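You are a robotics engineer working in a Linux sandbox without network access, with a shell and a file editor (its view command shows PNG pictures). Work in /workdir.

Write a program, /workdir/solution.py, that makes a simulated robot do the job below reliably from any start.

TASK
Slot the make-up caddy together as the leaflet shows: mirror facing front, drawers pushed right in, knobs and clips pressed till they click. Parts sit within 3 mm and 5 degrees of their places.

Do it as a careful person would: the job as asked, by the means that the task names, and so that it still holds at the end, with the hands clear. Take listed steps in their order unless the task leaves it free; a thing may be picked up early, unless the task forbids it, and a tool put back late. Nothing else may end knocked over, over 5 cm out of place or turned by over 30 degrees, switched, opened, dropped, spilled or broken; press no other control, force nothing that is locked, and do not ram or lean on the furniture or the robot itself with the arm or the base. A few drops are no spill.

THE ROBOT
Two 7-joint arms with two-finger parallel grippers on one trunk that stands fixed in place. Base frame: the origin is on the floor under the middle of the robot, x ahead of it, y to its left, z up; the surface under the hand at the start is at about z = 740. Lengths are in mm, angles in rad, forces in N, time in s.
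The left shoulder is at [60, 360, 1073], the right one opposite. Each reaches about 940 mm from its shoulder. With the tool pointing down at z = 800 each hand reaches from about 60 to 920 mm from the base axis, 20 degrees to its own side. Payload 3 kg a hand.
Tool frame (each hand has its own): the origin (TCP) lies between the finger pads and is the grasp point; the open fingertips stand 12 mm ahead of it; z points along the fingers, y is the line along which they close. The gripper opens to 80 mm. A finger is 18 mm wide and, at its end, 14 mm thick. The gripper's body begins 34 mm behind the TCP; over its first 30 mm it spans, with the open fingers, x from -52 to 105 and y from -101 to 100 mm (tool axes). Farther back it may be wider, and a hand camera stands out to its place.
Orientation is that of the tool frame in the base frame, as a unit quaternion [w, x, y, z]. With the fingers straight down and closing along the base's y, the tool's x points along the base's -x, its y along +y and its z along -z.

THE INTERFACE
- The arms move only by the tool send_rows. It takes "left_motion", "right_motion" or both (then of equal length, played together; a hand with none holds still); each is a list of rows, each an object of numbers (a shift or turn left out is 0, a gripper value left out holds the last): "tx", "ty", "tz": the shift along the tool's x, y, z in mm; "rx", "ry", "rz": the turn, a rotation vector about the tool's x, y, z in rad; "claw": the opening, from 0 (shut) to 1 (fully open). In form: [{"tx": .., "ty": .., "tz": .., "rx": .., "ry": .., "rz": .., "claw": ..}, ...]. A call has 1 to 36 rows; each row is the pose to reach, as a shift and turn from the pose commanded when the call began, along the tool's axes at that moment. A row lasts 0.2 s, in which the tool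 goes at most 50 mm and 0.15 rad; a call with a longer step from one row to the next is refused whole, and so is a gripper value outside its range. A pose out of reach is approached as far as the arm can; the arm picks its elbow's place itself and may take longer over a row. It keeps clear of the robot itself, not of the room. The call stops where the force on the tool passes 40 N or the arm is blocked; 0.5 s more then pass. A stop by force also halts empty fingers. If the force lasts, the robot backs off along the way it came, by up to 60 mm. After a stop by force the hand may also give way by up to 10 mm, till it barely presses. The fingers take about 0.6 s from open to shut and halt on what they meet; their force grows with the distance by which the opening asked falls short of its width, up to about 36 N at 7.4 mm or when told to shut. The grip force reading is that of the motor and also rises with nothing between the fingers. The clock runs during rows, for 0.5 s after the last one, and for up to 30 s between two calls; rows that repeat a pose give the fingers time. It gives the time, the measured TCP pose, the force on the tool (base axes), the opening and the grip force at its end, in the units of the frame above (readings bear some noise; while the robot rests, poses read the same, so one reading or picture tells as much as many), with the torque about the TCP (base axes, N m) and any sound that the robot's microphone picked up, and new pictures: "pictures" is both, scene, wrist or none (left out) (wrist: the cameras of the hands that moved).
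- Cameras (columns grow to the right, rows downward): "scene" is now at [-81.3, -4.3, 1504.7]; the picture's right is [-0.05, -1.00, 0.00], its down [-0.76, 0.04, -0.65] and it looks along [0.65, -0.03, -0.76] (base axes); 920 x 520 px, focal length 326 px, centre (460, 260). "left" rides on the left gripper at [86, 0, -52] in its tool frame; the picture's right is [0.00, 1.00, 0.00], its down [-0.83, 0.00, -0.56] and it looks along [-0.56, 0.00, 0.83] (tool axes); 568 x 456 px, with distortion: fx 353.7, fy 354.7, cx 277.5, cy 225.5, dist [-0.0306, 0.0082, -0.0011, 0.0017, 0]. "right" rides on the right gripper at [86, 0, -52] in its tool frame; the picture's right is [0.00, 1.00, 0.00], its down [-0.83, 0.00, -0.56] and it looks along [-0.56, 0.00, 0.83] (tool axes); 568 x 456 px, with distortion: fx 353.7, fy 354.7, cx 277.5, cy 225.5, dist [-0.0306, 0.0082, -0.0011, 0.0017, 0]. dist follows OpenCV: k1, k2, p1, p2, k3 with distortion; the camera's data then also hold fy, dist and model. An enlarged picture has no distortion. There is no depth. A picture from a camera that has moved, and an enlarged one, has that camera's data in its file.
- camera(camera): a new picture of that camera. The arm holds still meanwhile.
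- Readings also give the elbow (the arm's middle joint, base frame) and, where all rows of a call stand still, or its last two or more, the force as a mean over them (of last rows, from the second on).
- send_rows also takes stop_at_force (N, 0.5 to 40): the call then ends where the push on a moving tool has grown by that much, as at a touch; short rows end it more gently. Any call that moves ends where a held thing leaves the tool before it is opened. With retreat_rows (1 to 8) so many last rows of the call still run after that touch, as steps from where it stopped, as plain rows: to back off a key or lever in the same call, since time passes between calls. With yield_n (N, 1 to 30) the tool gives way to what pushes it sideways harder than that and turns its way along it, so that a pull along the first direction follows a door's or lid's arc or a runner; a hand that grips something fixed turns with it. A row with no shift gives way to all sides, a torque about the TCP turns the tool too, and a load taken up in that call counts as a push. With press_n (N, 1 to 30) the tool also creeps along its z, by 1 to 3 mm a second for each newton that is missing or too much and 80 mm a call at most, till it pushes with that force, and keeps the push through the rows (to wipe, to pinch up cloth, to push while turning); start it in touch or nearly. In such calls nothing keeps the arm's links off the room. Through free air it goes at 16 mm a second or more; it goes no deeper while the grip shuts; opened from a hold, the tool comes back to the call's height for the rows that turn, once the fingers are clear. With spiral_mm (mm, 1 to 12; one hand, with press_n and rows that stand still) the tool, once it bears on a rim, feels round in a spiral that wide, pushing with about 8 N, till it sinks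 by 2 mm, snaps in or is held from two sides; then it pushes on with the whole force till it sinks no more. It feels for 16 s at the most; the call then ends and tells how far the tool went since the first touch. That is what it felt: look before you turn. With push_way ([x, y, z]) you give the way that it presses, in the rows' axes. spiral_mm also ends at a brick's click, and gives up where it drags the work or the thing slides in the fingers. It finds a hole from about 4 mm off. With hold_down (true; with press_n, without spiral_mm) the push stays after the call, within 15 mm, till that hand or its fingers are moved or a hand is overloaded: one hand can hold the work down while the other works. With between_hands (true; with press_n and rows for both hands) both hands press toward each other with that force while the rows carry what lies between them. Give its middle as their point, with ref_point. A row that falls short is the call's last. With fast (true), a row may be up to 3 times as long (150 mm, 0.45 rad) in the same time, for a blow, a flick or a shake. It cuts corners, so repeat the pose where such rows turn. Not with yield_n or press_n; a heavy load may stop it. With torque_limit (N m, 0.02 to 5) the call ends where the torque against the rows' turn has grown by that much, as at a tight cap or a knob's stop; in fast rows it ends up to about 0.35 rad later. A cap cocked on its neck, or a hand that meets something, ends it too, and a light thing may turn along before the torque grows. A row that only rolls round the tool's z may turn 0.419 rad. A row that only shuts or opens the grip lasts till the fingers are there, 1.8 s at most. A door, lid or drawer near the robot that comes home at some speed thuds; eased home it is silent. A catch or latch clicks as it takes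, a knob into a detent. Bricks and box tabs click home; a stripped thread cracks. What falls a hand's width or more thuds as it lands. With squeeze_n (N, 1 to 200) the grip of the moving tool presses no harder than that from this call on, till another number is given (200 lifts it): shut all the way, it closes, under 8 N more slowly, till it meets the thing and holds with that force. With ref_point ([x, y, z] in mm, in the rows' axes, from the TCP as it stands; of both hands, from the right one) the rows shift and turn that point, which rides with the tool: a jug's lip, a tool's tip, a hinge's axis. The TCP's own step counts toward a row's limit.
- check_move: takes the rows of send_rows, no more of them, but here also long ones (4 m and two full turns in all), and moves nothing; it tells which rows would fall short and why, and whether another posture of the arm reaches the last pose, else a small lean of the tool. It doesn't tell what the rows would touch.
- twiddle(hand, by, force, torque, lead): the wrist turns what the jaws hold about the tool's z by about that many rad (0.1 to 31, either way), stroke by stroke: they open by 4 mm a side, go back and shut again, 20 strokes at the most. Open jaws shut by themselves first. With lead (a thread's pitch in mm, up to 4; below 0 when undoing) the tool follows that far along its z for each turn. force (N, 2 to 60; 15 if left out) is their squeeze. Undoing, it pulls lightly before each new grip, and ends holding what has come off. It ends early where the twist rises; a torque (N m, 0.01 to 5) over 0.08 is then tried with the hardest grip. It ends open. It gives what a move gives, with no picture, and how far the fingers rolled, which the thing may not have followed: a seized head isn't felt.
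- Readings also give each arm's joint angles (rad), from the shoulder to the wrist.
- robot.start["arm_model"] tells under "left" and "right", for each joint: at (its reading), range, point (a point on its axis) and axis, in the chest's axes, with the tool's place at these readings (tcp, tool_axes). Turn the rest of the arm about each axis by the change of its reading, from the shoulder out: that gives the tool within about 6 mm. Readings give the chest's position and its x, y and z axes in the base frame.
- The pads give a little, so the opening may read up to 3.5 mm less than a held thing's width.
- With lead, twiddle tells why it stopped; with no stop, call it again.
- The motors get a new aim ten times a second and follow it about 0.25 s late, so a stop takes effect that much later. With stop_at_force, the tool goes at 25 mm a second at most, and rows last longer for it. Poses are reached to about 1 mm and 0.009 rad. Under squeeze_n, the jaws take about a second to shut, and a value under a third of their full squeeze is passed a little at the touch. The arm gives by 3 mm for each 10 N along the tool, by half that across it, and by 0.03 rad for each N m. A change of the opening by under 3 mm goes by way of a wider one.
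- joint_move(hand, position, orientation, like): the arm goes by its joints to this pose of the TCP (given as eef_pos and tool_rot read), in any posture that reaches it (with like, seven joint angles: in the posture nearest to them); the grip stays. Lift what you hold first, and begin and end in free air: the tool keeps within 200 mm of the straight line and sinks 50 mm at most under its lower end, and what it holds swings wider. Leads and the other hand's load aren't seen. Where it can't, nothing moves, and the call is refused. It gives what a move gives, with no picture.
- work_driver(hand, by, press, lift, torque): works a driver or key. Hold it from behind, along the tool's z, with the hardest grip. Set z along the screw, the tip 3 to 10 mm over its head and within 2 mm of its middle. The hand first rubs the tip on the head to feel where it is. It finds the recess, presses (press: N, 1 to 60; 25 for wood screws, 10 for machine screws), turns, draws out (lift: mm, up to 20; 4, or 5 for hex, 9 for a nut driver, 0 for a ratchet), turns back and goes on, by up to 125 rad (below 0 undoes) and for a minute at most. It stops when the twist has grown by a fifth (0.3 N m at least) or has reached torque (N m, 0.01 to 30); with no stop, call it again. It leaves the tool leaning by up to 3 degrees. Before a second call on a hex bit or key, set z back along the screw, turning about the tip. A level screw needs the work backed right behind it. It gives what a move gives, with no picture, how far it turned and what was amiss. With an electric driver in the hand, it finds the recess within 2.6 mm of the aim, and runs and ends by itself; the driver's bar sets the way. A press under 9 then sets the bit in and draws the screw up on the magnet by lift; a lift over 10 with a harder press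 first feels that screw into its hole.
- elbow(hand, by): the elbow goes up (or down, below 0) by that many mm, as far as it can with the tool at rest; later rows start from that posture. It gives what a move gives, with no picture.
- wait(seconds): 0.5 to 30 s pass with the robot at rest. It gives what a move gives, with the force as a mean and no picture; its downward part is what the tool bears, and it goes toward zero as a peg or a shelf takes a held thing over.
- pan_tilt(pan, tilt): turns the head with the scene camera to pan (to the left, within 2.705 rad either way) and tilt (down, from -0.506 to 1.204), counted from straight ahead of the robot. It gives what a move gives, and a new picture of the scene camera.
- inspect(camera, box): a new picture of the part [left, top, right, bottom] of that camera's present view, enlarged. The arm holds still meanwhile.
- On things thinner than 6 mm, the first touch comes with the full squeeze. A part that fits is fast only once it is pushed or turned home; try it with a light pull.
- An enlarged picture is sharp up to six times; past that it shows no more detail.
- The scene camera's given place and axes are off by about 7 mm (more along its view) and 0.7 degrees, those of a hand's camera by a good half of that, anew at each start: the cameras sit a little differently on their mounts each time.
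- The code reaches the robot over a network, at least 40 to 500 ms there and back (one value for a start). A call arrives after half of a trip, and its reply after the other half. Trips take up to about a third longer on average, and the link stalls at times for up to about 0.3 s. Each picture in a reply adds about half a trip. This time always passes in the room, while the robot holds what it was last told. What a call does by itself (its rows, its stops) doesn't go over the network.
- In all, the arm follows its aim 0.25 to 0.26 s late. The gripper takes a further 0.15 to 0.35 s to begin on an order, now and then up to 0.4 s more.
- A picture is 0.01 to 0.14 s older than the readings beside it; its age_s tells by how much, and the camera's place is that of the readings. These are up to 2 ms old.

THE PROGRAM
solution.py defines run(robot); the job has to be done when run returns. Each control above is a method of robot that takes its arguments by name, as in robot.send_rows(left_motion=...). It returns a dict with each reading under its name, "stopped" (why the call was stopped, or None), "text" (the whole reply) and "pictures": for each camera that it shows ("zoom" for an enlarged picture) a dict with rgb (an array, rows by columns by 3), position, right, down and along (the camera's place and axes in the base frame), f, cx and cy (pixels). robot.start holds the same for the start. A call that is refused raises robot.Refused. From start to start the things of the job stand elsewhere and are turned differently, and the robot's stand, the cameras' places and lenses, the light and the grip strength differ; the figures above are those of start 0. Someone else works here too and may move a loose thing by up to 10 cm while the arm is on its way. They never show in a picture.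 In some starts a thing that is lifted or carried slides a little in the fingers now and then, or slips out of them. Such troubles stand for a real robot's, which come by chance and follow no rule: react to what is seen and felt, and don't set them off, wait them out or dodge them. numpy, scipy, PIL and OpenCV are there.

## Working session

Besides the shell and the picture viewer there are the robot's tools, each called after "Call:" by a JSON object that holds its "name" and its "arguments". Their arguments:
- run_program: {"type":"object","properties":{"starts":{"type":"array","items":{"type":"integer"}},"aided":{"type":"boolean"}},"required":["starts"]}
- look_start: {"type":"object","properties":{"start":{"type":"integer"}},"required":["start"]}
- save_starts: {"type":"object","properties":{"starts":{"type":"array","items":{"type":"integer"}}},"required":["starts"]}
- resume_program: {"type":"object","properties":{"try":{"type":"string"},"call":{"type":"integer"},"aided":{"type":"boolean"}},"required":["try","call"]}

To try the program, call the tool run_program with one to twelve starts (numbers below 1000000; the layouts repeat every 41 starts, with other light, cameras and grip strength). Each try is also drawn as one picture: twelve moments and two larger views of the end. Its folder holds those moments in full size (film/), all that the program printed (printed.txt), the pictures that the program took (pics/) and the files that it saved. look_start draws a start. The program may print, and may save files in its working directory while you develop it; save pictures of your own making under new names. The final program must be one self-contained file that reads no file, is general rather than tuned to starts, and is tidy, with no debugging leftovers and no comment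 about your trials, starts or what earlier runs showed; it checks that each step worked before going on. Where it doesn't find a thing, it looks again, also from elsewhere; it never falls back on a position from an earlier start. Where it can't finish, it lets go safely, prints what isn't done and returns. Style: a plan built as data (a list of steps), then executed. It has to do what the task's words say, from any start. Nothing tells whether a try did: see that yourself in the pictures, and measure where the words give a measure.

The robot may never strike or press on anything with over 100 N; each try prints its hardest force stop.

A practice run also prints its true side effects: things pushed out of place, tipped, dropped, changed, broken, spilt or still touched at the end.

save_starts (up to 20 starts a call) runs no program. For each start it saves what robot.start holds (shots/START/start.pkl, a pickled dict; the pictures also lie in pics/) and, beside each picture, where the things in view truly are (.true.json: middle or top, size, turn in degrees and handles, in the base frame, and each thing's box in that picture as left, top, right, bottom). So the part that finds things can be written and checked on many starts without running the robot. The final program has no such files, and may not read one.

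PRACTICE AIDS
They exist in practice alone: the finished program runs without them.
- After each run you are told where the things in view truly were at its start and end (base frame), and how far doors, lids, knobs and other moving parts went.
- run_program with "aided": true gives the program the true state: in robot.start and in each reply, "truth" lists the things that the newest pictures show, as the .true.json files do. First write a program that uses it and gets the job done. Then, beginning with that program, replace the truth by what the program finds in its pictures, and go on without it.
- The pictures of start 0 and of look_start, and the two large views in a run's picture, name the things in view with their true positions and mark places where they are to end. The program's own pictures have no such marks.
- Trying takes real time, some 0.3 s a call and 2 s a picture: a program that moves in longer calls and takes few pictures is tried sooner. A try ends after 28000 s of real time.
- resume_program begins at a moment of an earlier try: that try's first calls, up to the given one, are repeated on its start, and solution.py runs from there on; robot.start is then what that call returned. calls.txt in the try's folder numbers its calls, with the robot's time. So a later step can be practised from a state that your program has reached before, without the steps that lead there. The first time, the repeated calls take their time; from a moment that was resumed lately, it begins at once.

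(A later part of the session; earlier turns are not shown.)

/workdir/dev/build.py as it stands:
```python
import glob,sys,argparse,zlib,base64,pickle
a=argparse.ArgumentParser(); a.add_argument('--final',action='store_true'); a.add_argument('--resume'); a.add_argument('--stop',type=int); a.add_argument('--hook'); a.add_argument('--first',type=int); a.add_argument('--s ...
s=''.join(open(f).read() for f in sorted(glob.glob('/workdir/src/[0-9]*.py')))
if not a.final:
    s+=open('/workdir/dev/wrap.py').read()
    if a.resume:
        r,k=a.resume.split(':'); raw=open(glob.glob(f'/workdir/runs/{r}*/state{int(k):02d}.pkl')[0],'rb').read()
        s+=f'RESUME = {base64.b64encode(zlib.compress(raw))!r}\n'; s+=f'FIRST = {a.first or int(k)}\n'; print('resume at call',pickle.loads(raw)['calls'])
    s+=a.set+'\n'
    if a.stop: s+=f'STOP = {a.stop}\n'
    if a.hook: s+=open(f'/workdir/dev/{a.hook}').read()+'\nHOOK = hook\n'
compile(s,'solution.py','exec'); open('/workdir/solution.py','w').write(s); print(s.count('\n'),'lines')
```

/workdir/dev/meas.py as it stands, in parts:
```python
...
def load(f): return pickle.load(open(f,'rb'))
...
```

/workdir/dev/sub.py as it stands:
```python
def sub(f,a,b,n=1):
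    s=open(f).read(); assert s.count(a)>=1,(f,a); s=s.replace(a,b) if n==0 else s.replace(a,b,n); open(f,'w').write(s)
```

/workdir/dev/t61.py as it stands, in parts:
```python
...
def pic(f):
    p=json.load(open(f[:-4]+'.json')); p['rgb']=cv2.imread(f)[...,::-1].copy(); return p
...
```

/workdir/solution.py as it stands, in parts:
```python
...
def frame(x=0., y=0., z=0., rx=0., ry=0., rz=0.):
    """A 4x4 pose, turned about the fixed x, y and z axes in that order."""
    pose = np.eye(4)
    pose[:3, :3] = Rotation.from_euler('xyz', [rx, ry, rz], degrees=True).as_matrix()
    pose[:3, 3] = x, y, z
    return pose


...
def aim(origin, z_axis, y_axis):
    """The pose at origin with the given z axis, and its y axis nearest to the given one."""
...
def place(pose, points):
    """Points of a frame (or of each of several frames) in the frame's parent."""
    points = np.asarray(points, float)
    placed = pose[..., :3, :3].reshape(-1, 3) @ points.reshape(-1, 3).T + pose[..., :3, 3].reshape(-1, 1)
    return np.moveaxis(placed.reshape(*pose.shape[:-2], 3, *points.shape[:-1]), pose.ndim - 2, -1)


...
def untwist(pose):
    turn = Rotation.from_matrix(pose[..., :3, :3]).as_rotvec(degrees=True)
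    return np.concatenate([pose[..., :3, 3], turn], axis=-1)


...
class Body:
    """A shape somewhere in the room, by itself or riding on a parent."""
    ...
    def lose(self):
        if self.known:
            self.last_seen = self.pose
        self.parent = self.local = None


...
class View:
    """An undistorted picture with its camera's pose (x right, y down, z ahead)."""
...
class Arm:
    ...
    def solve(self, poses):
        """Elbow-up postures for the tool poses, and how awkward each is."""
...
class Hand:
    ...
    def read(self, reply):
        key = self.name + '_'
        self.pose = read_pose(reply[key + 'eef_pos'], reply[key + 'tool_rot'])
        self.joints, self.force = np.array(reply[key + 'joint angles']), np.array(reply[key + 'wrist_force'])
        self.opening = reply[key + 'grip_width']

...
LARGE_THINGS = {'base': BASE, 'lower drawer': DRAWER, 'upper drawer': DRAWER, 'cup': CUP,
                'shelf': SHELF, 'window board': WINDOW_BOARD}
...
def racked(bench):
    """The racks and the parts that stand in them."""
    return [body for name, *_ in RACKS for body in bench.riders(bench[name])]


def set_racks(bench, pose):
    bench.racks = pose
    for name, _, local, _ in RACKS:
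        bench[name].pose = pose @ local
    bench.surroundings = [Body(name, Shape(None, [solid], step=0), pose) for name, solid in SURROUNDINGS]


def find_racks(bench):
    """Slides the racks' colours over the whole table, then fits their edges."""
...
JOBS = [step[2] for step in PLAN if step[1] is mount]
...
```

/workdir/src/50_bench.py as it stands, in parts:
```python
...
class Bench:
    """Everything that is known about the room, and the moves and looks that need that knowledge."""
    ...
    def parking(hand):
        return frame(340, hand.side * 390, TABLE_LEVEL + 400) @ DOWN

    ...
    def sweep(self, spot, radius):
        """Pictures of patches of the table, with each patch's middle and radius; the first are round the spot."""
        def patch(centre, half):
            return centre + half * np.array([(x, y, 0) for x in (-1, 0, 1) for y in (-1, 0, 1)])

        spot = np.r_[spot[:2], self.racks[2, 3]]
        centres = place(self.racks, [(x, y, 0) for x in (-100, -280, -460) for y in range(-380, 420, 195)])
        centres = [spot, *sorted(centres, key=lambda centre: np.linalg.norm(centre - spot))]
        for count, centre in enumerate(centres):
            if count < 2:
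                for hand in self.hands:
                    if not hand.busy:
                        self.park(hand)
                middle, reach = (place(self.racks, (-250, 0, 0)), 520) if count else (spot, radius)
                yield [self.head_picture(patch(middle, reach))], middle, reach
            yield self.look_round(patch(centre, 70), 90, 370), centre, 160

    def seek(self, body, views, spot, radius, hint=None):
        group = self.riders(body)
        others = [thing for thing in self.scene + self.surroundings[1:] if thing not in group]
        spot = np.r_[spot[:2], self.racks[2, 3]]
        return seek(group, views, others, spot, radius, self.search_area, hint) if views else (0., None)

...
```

View /tmp/ends_30.png

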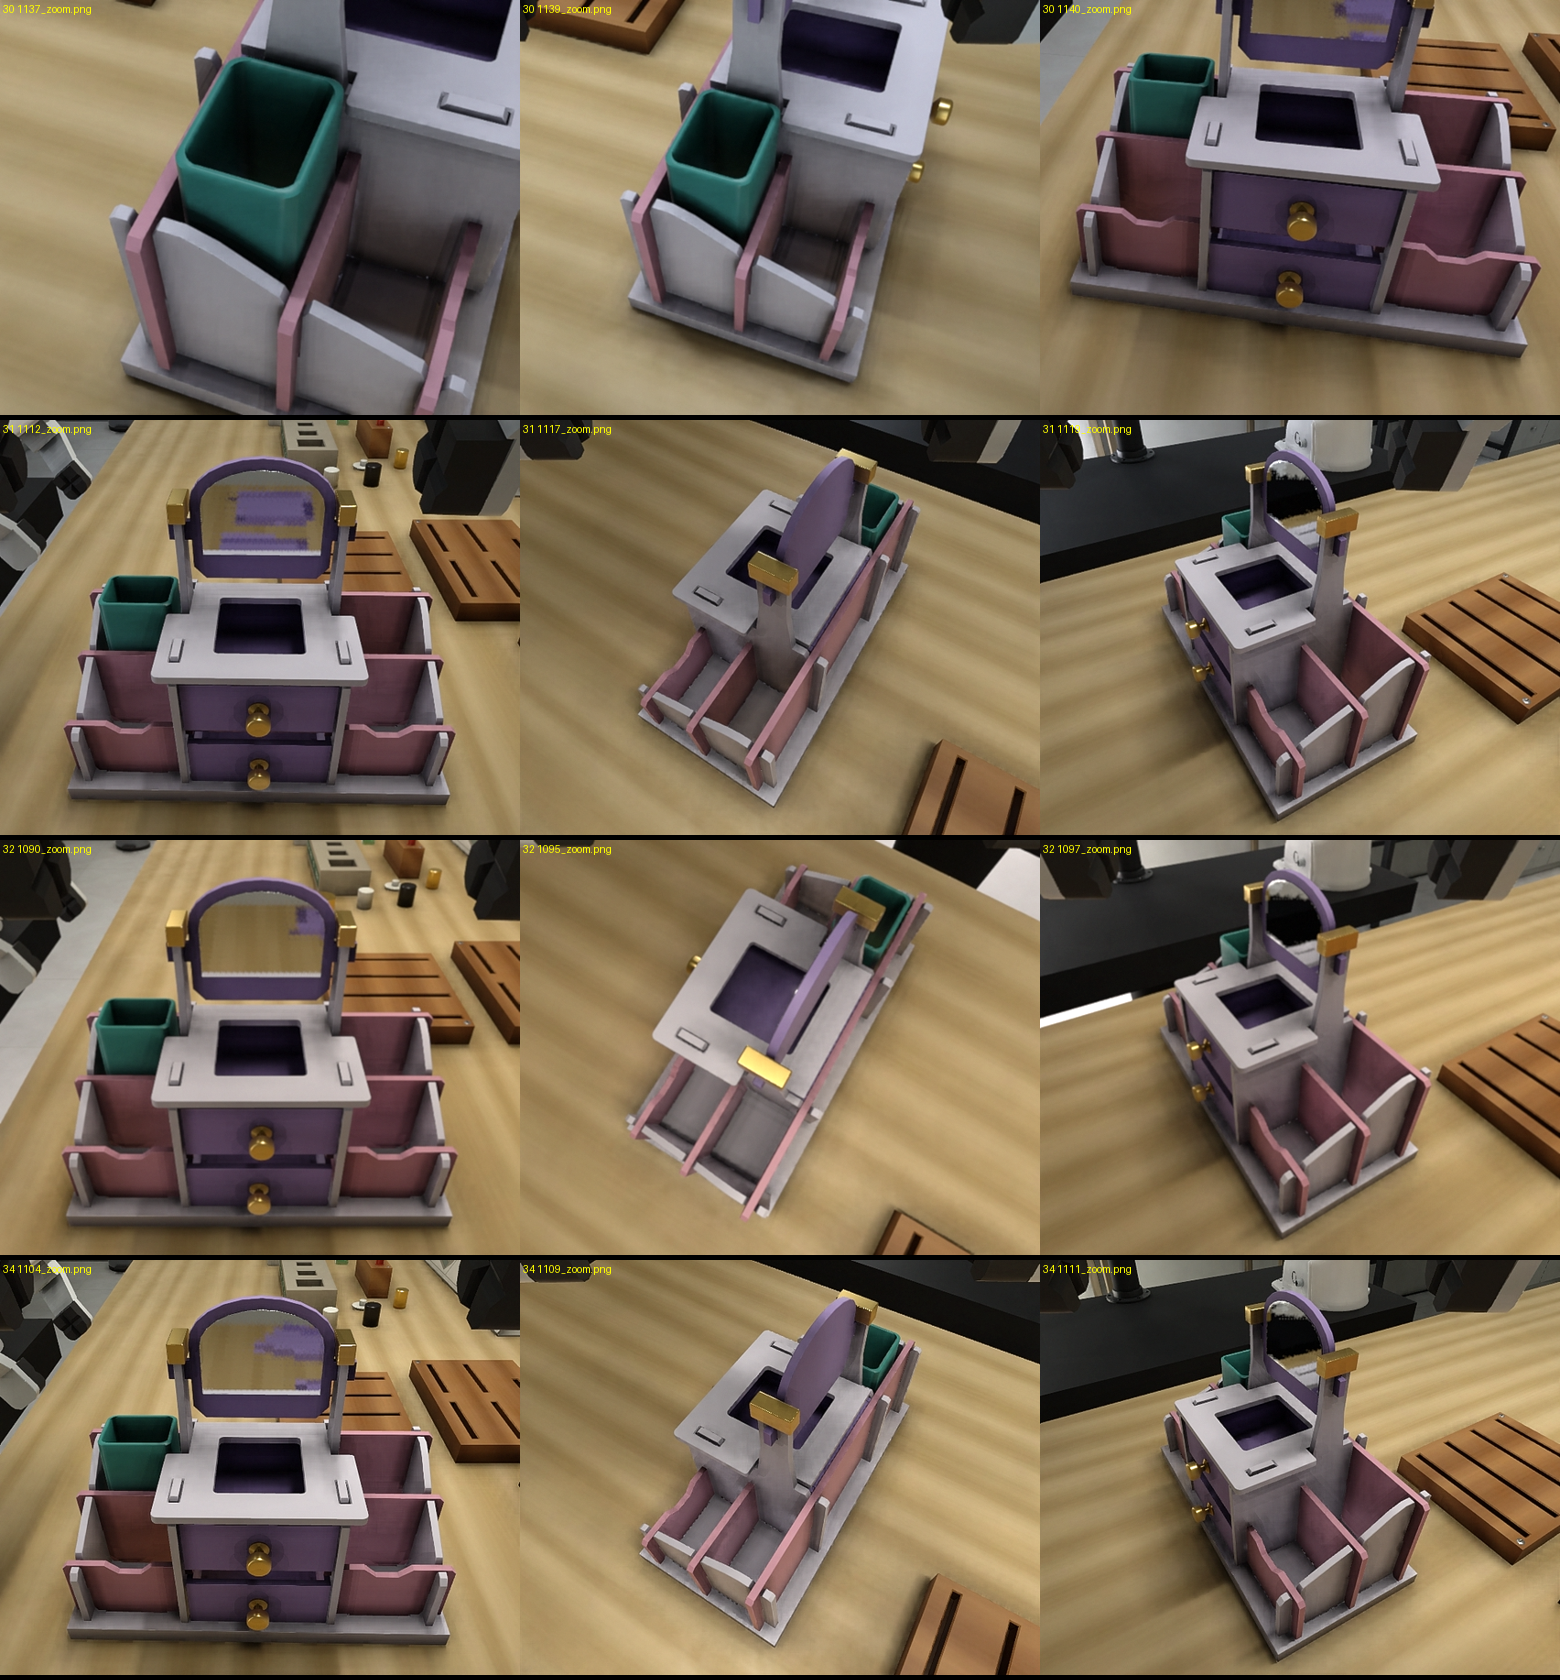

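View /tmp/ends_35.png

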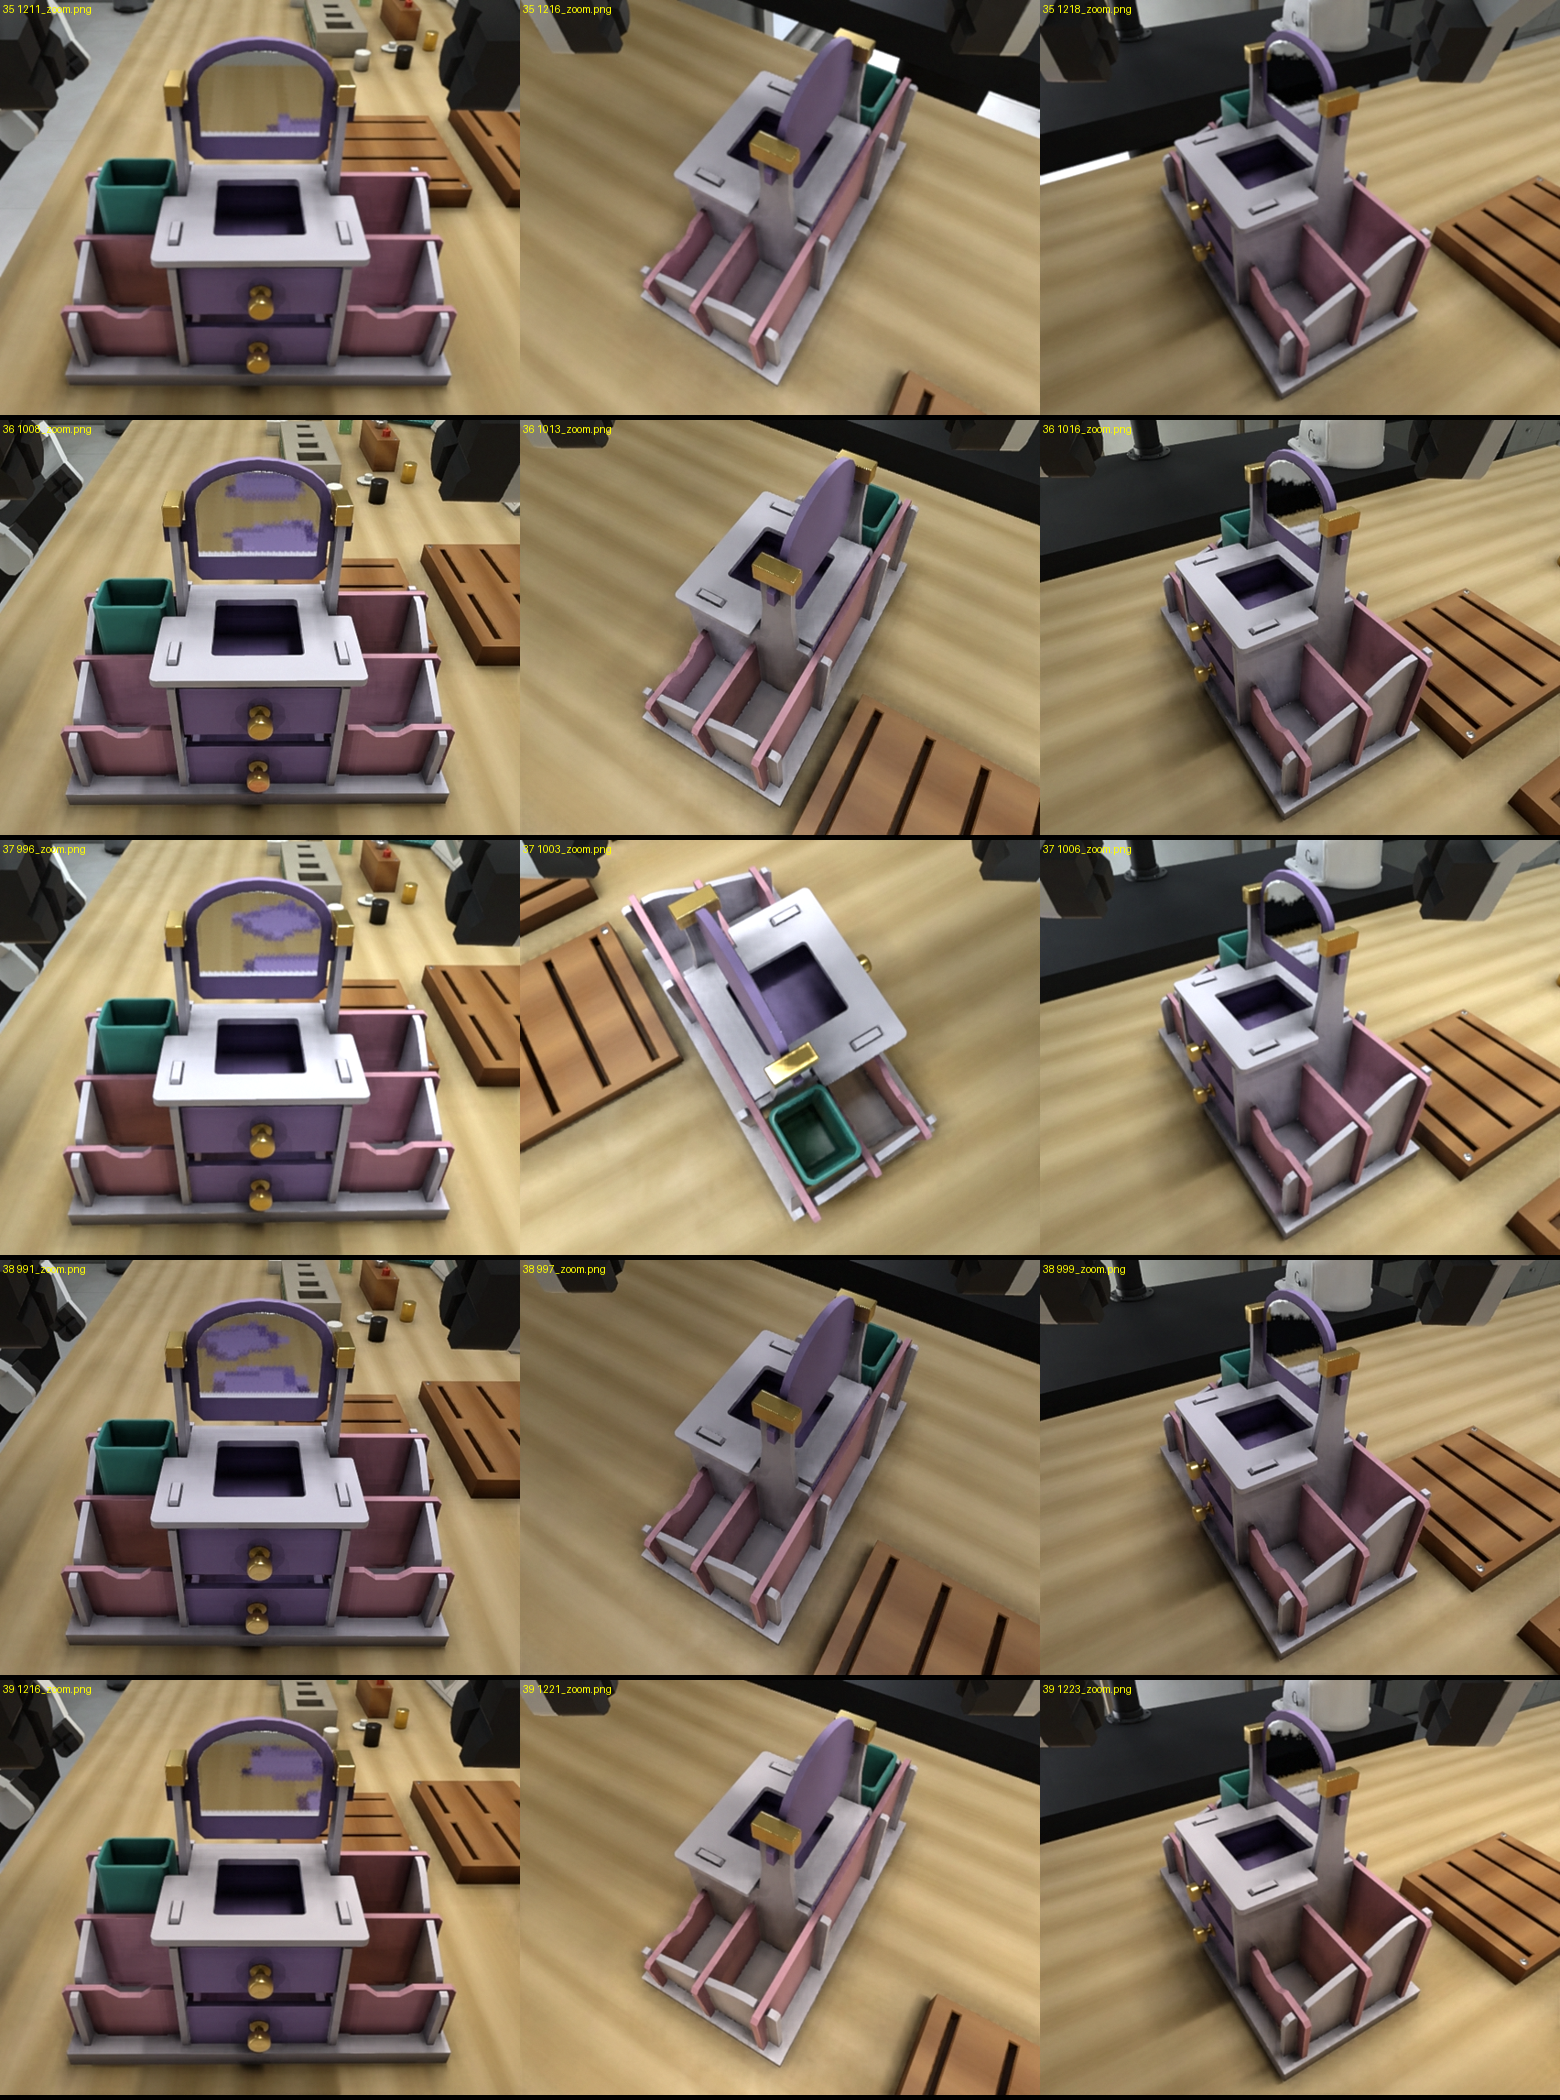

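```bash
cd /workdir && python - <<'E'
exec(open('dev/sub.py').read())
sub('src/50_bench.py',"""        centres = place(self.racks, [(x, y, 0) for x in (-100, -280, -460) for y in range(-380, 420, 195)])
""","""        centres = place(self.racks, [(x, y, 0) for x in (-100, -280, -460) for y in range(-380, 420, 195)]
                        + [(60, np.mean(self.nook[1]), 0)])
""")
E
cat > dev/t63.py <<'E'
exec(open('/workdir/dev/t61.py').read().split('ims=[]')[0])
d='/workdir/runs/040_start33'
fs=sorted(glob.glob(d+'/pics/0[01]*.png')); sc=[f for f in fs if 'scene' in f and '000_' not in f]; zs=[f for f in fs if 'zoom' in f]
class Rb:
    start=load('/workdir/shots/33/start.pkl')
    class Refused(Exception): pass
    def pan_tilt(s,**k): return {'pictures':{'scene':pic(sc[0])}}
    def inspect(s,**k): return {'pictures':{'zoom':pic(zs.pop(0))}}
B=Bench(Rb(),JOBS); B.park=lambda h: None
for h in B.hands: h.line=lambda *a: None; h.pose=B.parking(h); h.joints=h.arm.solve(h.pose)[0][0]
find_racks(B); print(B.nook)
for name,shape in LARGE_THINGS.items(): B.things[name]=Body(name,shape)
v=View(pic(zs[0]),B.head.mount,cast=B.head.cast)
for nm in LARGE_THINGS:
    q,p=B.seek(B[nm],[v],place(B.racks,(-200,0,0)),400); print(nm,round(q,2),untwist(p))
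print(B.seek(B['cup'],[v],place(B.racks,(100,0,0)),20))
for b in racked(B):
    if b.parent: b.lose()
v=View(pic(d+'/pics/1039_zoom.png'),B.head.mount,cast=B.head.cast)
q,p=B.seek(B['cup'],[v],np.array([860,170,740]),120); print(q,untwist(p))
set_racks(B,frame(793,-75,740))
vs=[View(p,aim(p['position'],p['along'],p['down'])) for p in (pic(d+f'/pics/{k}_zoom.png') for k in (1044,1050))]
q,p=B.seek(B['cup'],vs,np.array([870,170,740]),50); print(q,untwist(p))
E
python dev/t63.py && python dev/build.py --final && python -c "import solution" && cp solution.py final_v2.py && diff final_v1.py final_v2.py; awk 'length>130' solution.py | wc -l
```

```text
((20, 240), (np.int64(175), 490))
base 0.99 [497.29 -74.78 752.21  -0.1    0.08 -30.07]
lower drawer 0.92 [ 531.59 -446.76  739.63   -0.15   -0.26  -59.05]
upper drawer 0.92 [ 531.59 -446.76  739.63   -0.15   -0.26  -59.05]
cup 0.16 [862.16 142.57 740.02  -0.     0.   113.18]
shelf 0.83 [ 711.17 -289.92  755.89   -0.35   -0.04  -90.29]
window board 0.25 [434.38 -52.02 740.13  -0.62  -0.81 -30.26]
(0.0, None)
0.8409070796460176 [859.42 178.3  740.03   0.21   0.92 101.92]
0.4409688035740966 [877.68 181.28 731.88  -0.24  -0.49 103.25]
2861 lines
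499,504c499
< # What the hands keep away from, in the racks' frame.
< SURROUNDINGS = [
<     ('table', block(-580, 400, -490, 1500, -60, 0)),
<     ('room wall', block(-900, 600, -700, -478, -700, 1200)),
<     ('leaflet', Prism([(24, 0), (400, 0), (400, 260), (173, 260)], -1200, 260, pose=UPRIGHT)),
<     ('other things', block(-330, 400, 545, 1500, 0, 90))]
---
> # In the racks' frame: the table before the leaflets, and the most of it that can be bare between them.
505a501,513
> NOOK = (20, 240), (100, 490)
> EASEL = [(24, 0), (400, 0), (400, 260), (173, 260)]
> 
> 
> def surroundings(nook):
>     """What the hands keep away from, in the racks' frame."""
>     (_, back), (right, left) = nook
>     return {'table': block(-580, 400, -490, 1500, -60, 0),
>             'room wall': block(-900, 600, -700, -478, -700, 1200),
>             'back wall': block(back, 400, right, left, 0, 260),
>             'leaflet': Prism(EASEL, -right, 260, pose=UPRIGHT),
>             'other leaflet': Prism(EASEL, -1200, -left, pose=UPRIGHT),
>             'other things': block(-330, 400, 545, 1500, 0, 90)}
871a880,881
>         if not len(spots):
>             return 0., None
1207c1217
<         self.head, self.racks = None, None
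---
>         self.head, self.racks, self.nook = None, None, NOOK
1374,1376c1384,1389
<     def work_area(self, points):
<         local = place(inv(self.racks), points)[..., :2]
<         return ((local > np.array(WORK_AREA)[:, 0]) & (local < np.array(WORK_AREA)[:, 1])).all(-1)
---
>     def work_area(self, points, area=WORK_AREA):
>         local, (low, high) = place(inv(self.racks), points)[..., :2], np.transpose(area)
>         return ((local >= low) & (local < high)).all(-1)
> 
>     def search_area(self, points):
>         return self.work_area(points) | self.work_area(points, self.nook)
1384c1397,1398
<         centres = place(self.racks, [(x, y, 0) for x in (-100, -280, -460) for y in range(-380, 420, 195)])
---
>         centres = place(self.racks, [(x, y, 0) for x in (-100, -280, -460) for y in range(-380, 420, 195)]
>                         + [(60, np.mean(self.nook[1]), 0)])
1399c1413
<         return seek(group, views, others, spot, radius, self.work_area, hint) if views else (0., None)
---
>         return seek(group, views, others, spot, radius, self.search_area, hint) if views else (0., None)
1470c1484,1496
<     bench.surroundings = [Body(name, Shape(None, [solid], step=0), pose) for name, solid in SURROUNDINGS]
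---
>     bench.surroundings = [Body(name, Shape(None, [solid], step=0), pose) for name, solid in surroundings(bench.nook).items()]
> 
> 
> def measure_nook(bench, view):
>     """The leaflet can stand more to the left or right; it ends where the bare table shows behind the racks."""
>     depth, (right, left) = NOOK
>     strip = np.array([[(x, y, 0) for x in range(130, 210, 5)] for y in range(right, left, 5)])
>     pixels = view.project(place(bench.racks, strip))[0]
>     tints = view.look_up(view.tint, pixels)
>     wood = np.median(tints[(strip[..., 1] > left - 130) & ~view.look_up(view.mask(CUP.colour), pixels)], 0)
>     bare = (np.linalg.norm(tints - wood, axis=2) < .3 * np.linalg.norm(wood - TINTS['white'])).mean(1) > .8
>     bench.nook = depth, (min([left, *strip[bare, 0, 1] + 5]), left)
>     set_racks(bench, bench.racks)
1497c1523
<             return
---
>             return measure_nook(bench, View(picture, bench.head.mount, cast=bench.head.cast))
1
```

```bash
cd /workdir && cat > dev/t64.py <<'E'
exec(open('/workdir/dev/t63.py').read().split("v=View(pic(zs[0])")[0])
ims=[]
for f in sorted(glob.glob(d+'/pics/[01]??_zoom.png')):
    p=pic(f)
    if p['position'][2]>1450:
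        v=View(p,B.head.mount,cast=B.head.cast)
        q,P=B.seek(B['cup'],[v],place(B.racks,(-200,0,0)),400); print(f[-12:],round(p['f']),round(q,2),untwist(P))
E
python dev/t64.py; awk 'length>128' solution.py
```

```text
((20, 240), (np.int64(175), 490))
007_zoom.png 1100 0.86 [857.22 160.49 739.82  -0.1   -0.04 103.41]
008_zoom.png 1965 0.27 [838.2  159.44 740.02   0.     0.03 154.97]
009_zoom.png 895 0.16 [862.16 142.57 740.02  -0.     0.   113.18]
072_zoom.png 737 0.67 [963.33 180.62 758.75  74.3  -60.45 -60.91]
136_zoom.png 1745 0.55 [859.86 158.89 739.99   0.01   0.    22.45]
               for opening, back in ((held.width, 0), (held.opening, 0), (held.opening, 25)) for finger in finger_poses(opening)]
        (_, touch), hand = max(((best_grasp(bench, hand, part, touching, later), hand) for hand in bench.hands if not hand.load),
    marked = shape.mark is None or shape is CUP or np.linalg.norm((place(seen, shape.mark[:, :3]) - shape.mark[:, :3]).mean(0)) < 5
```

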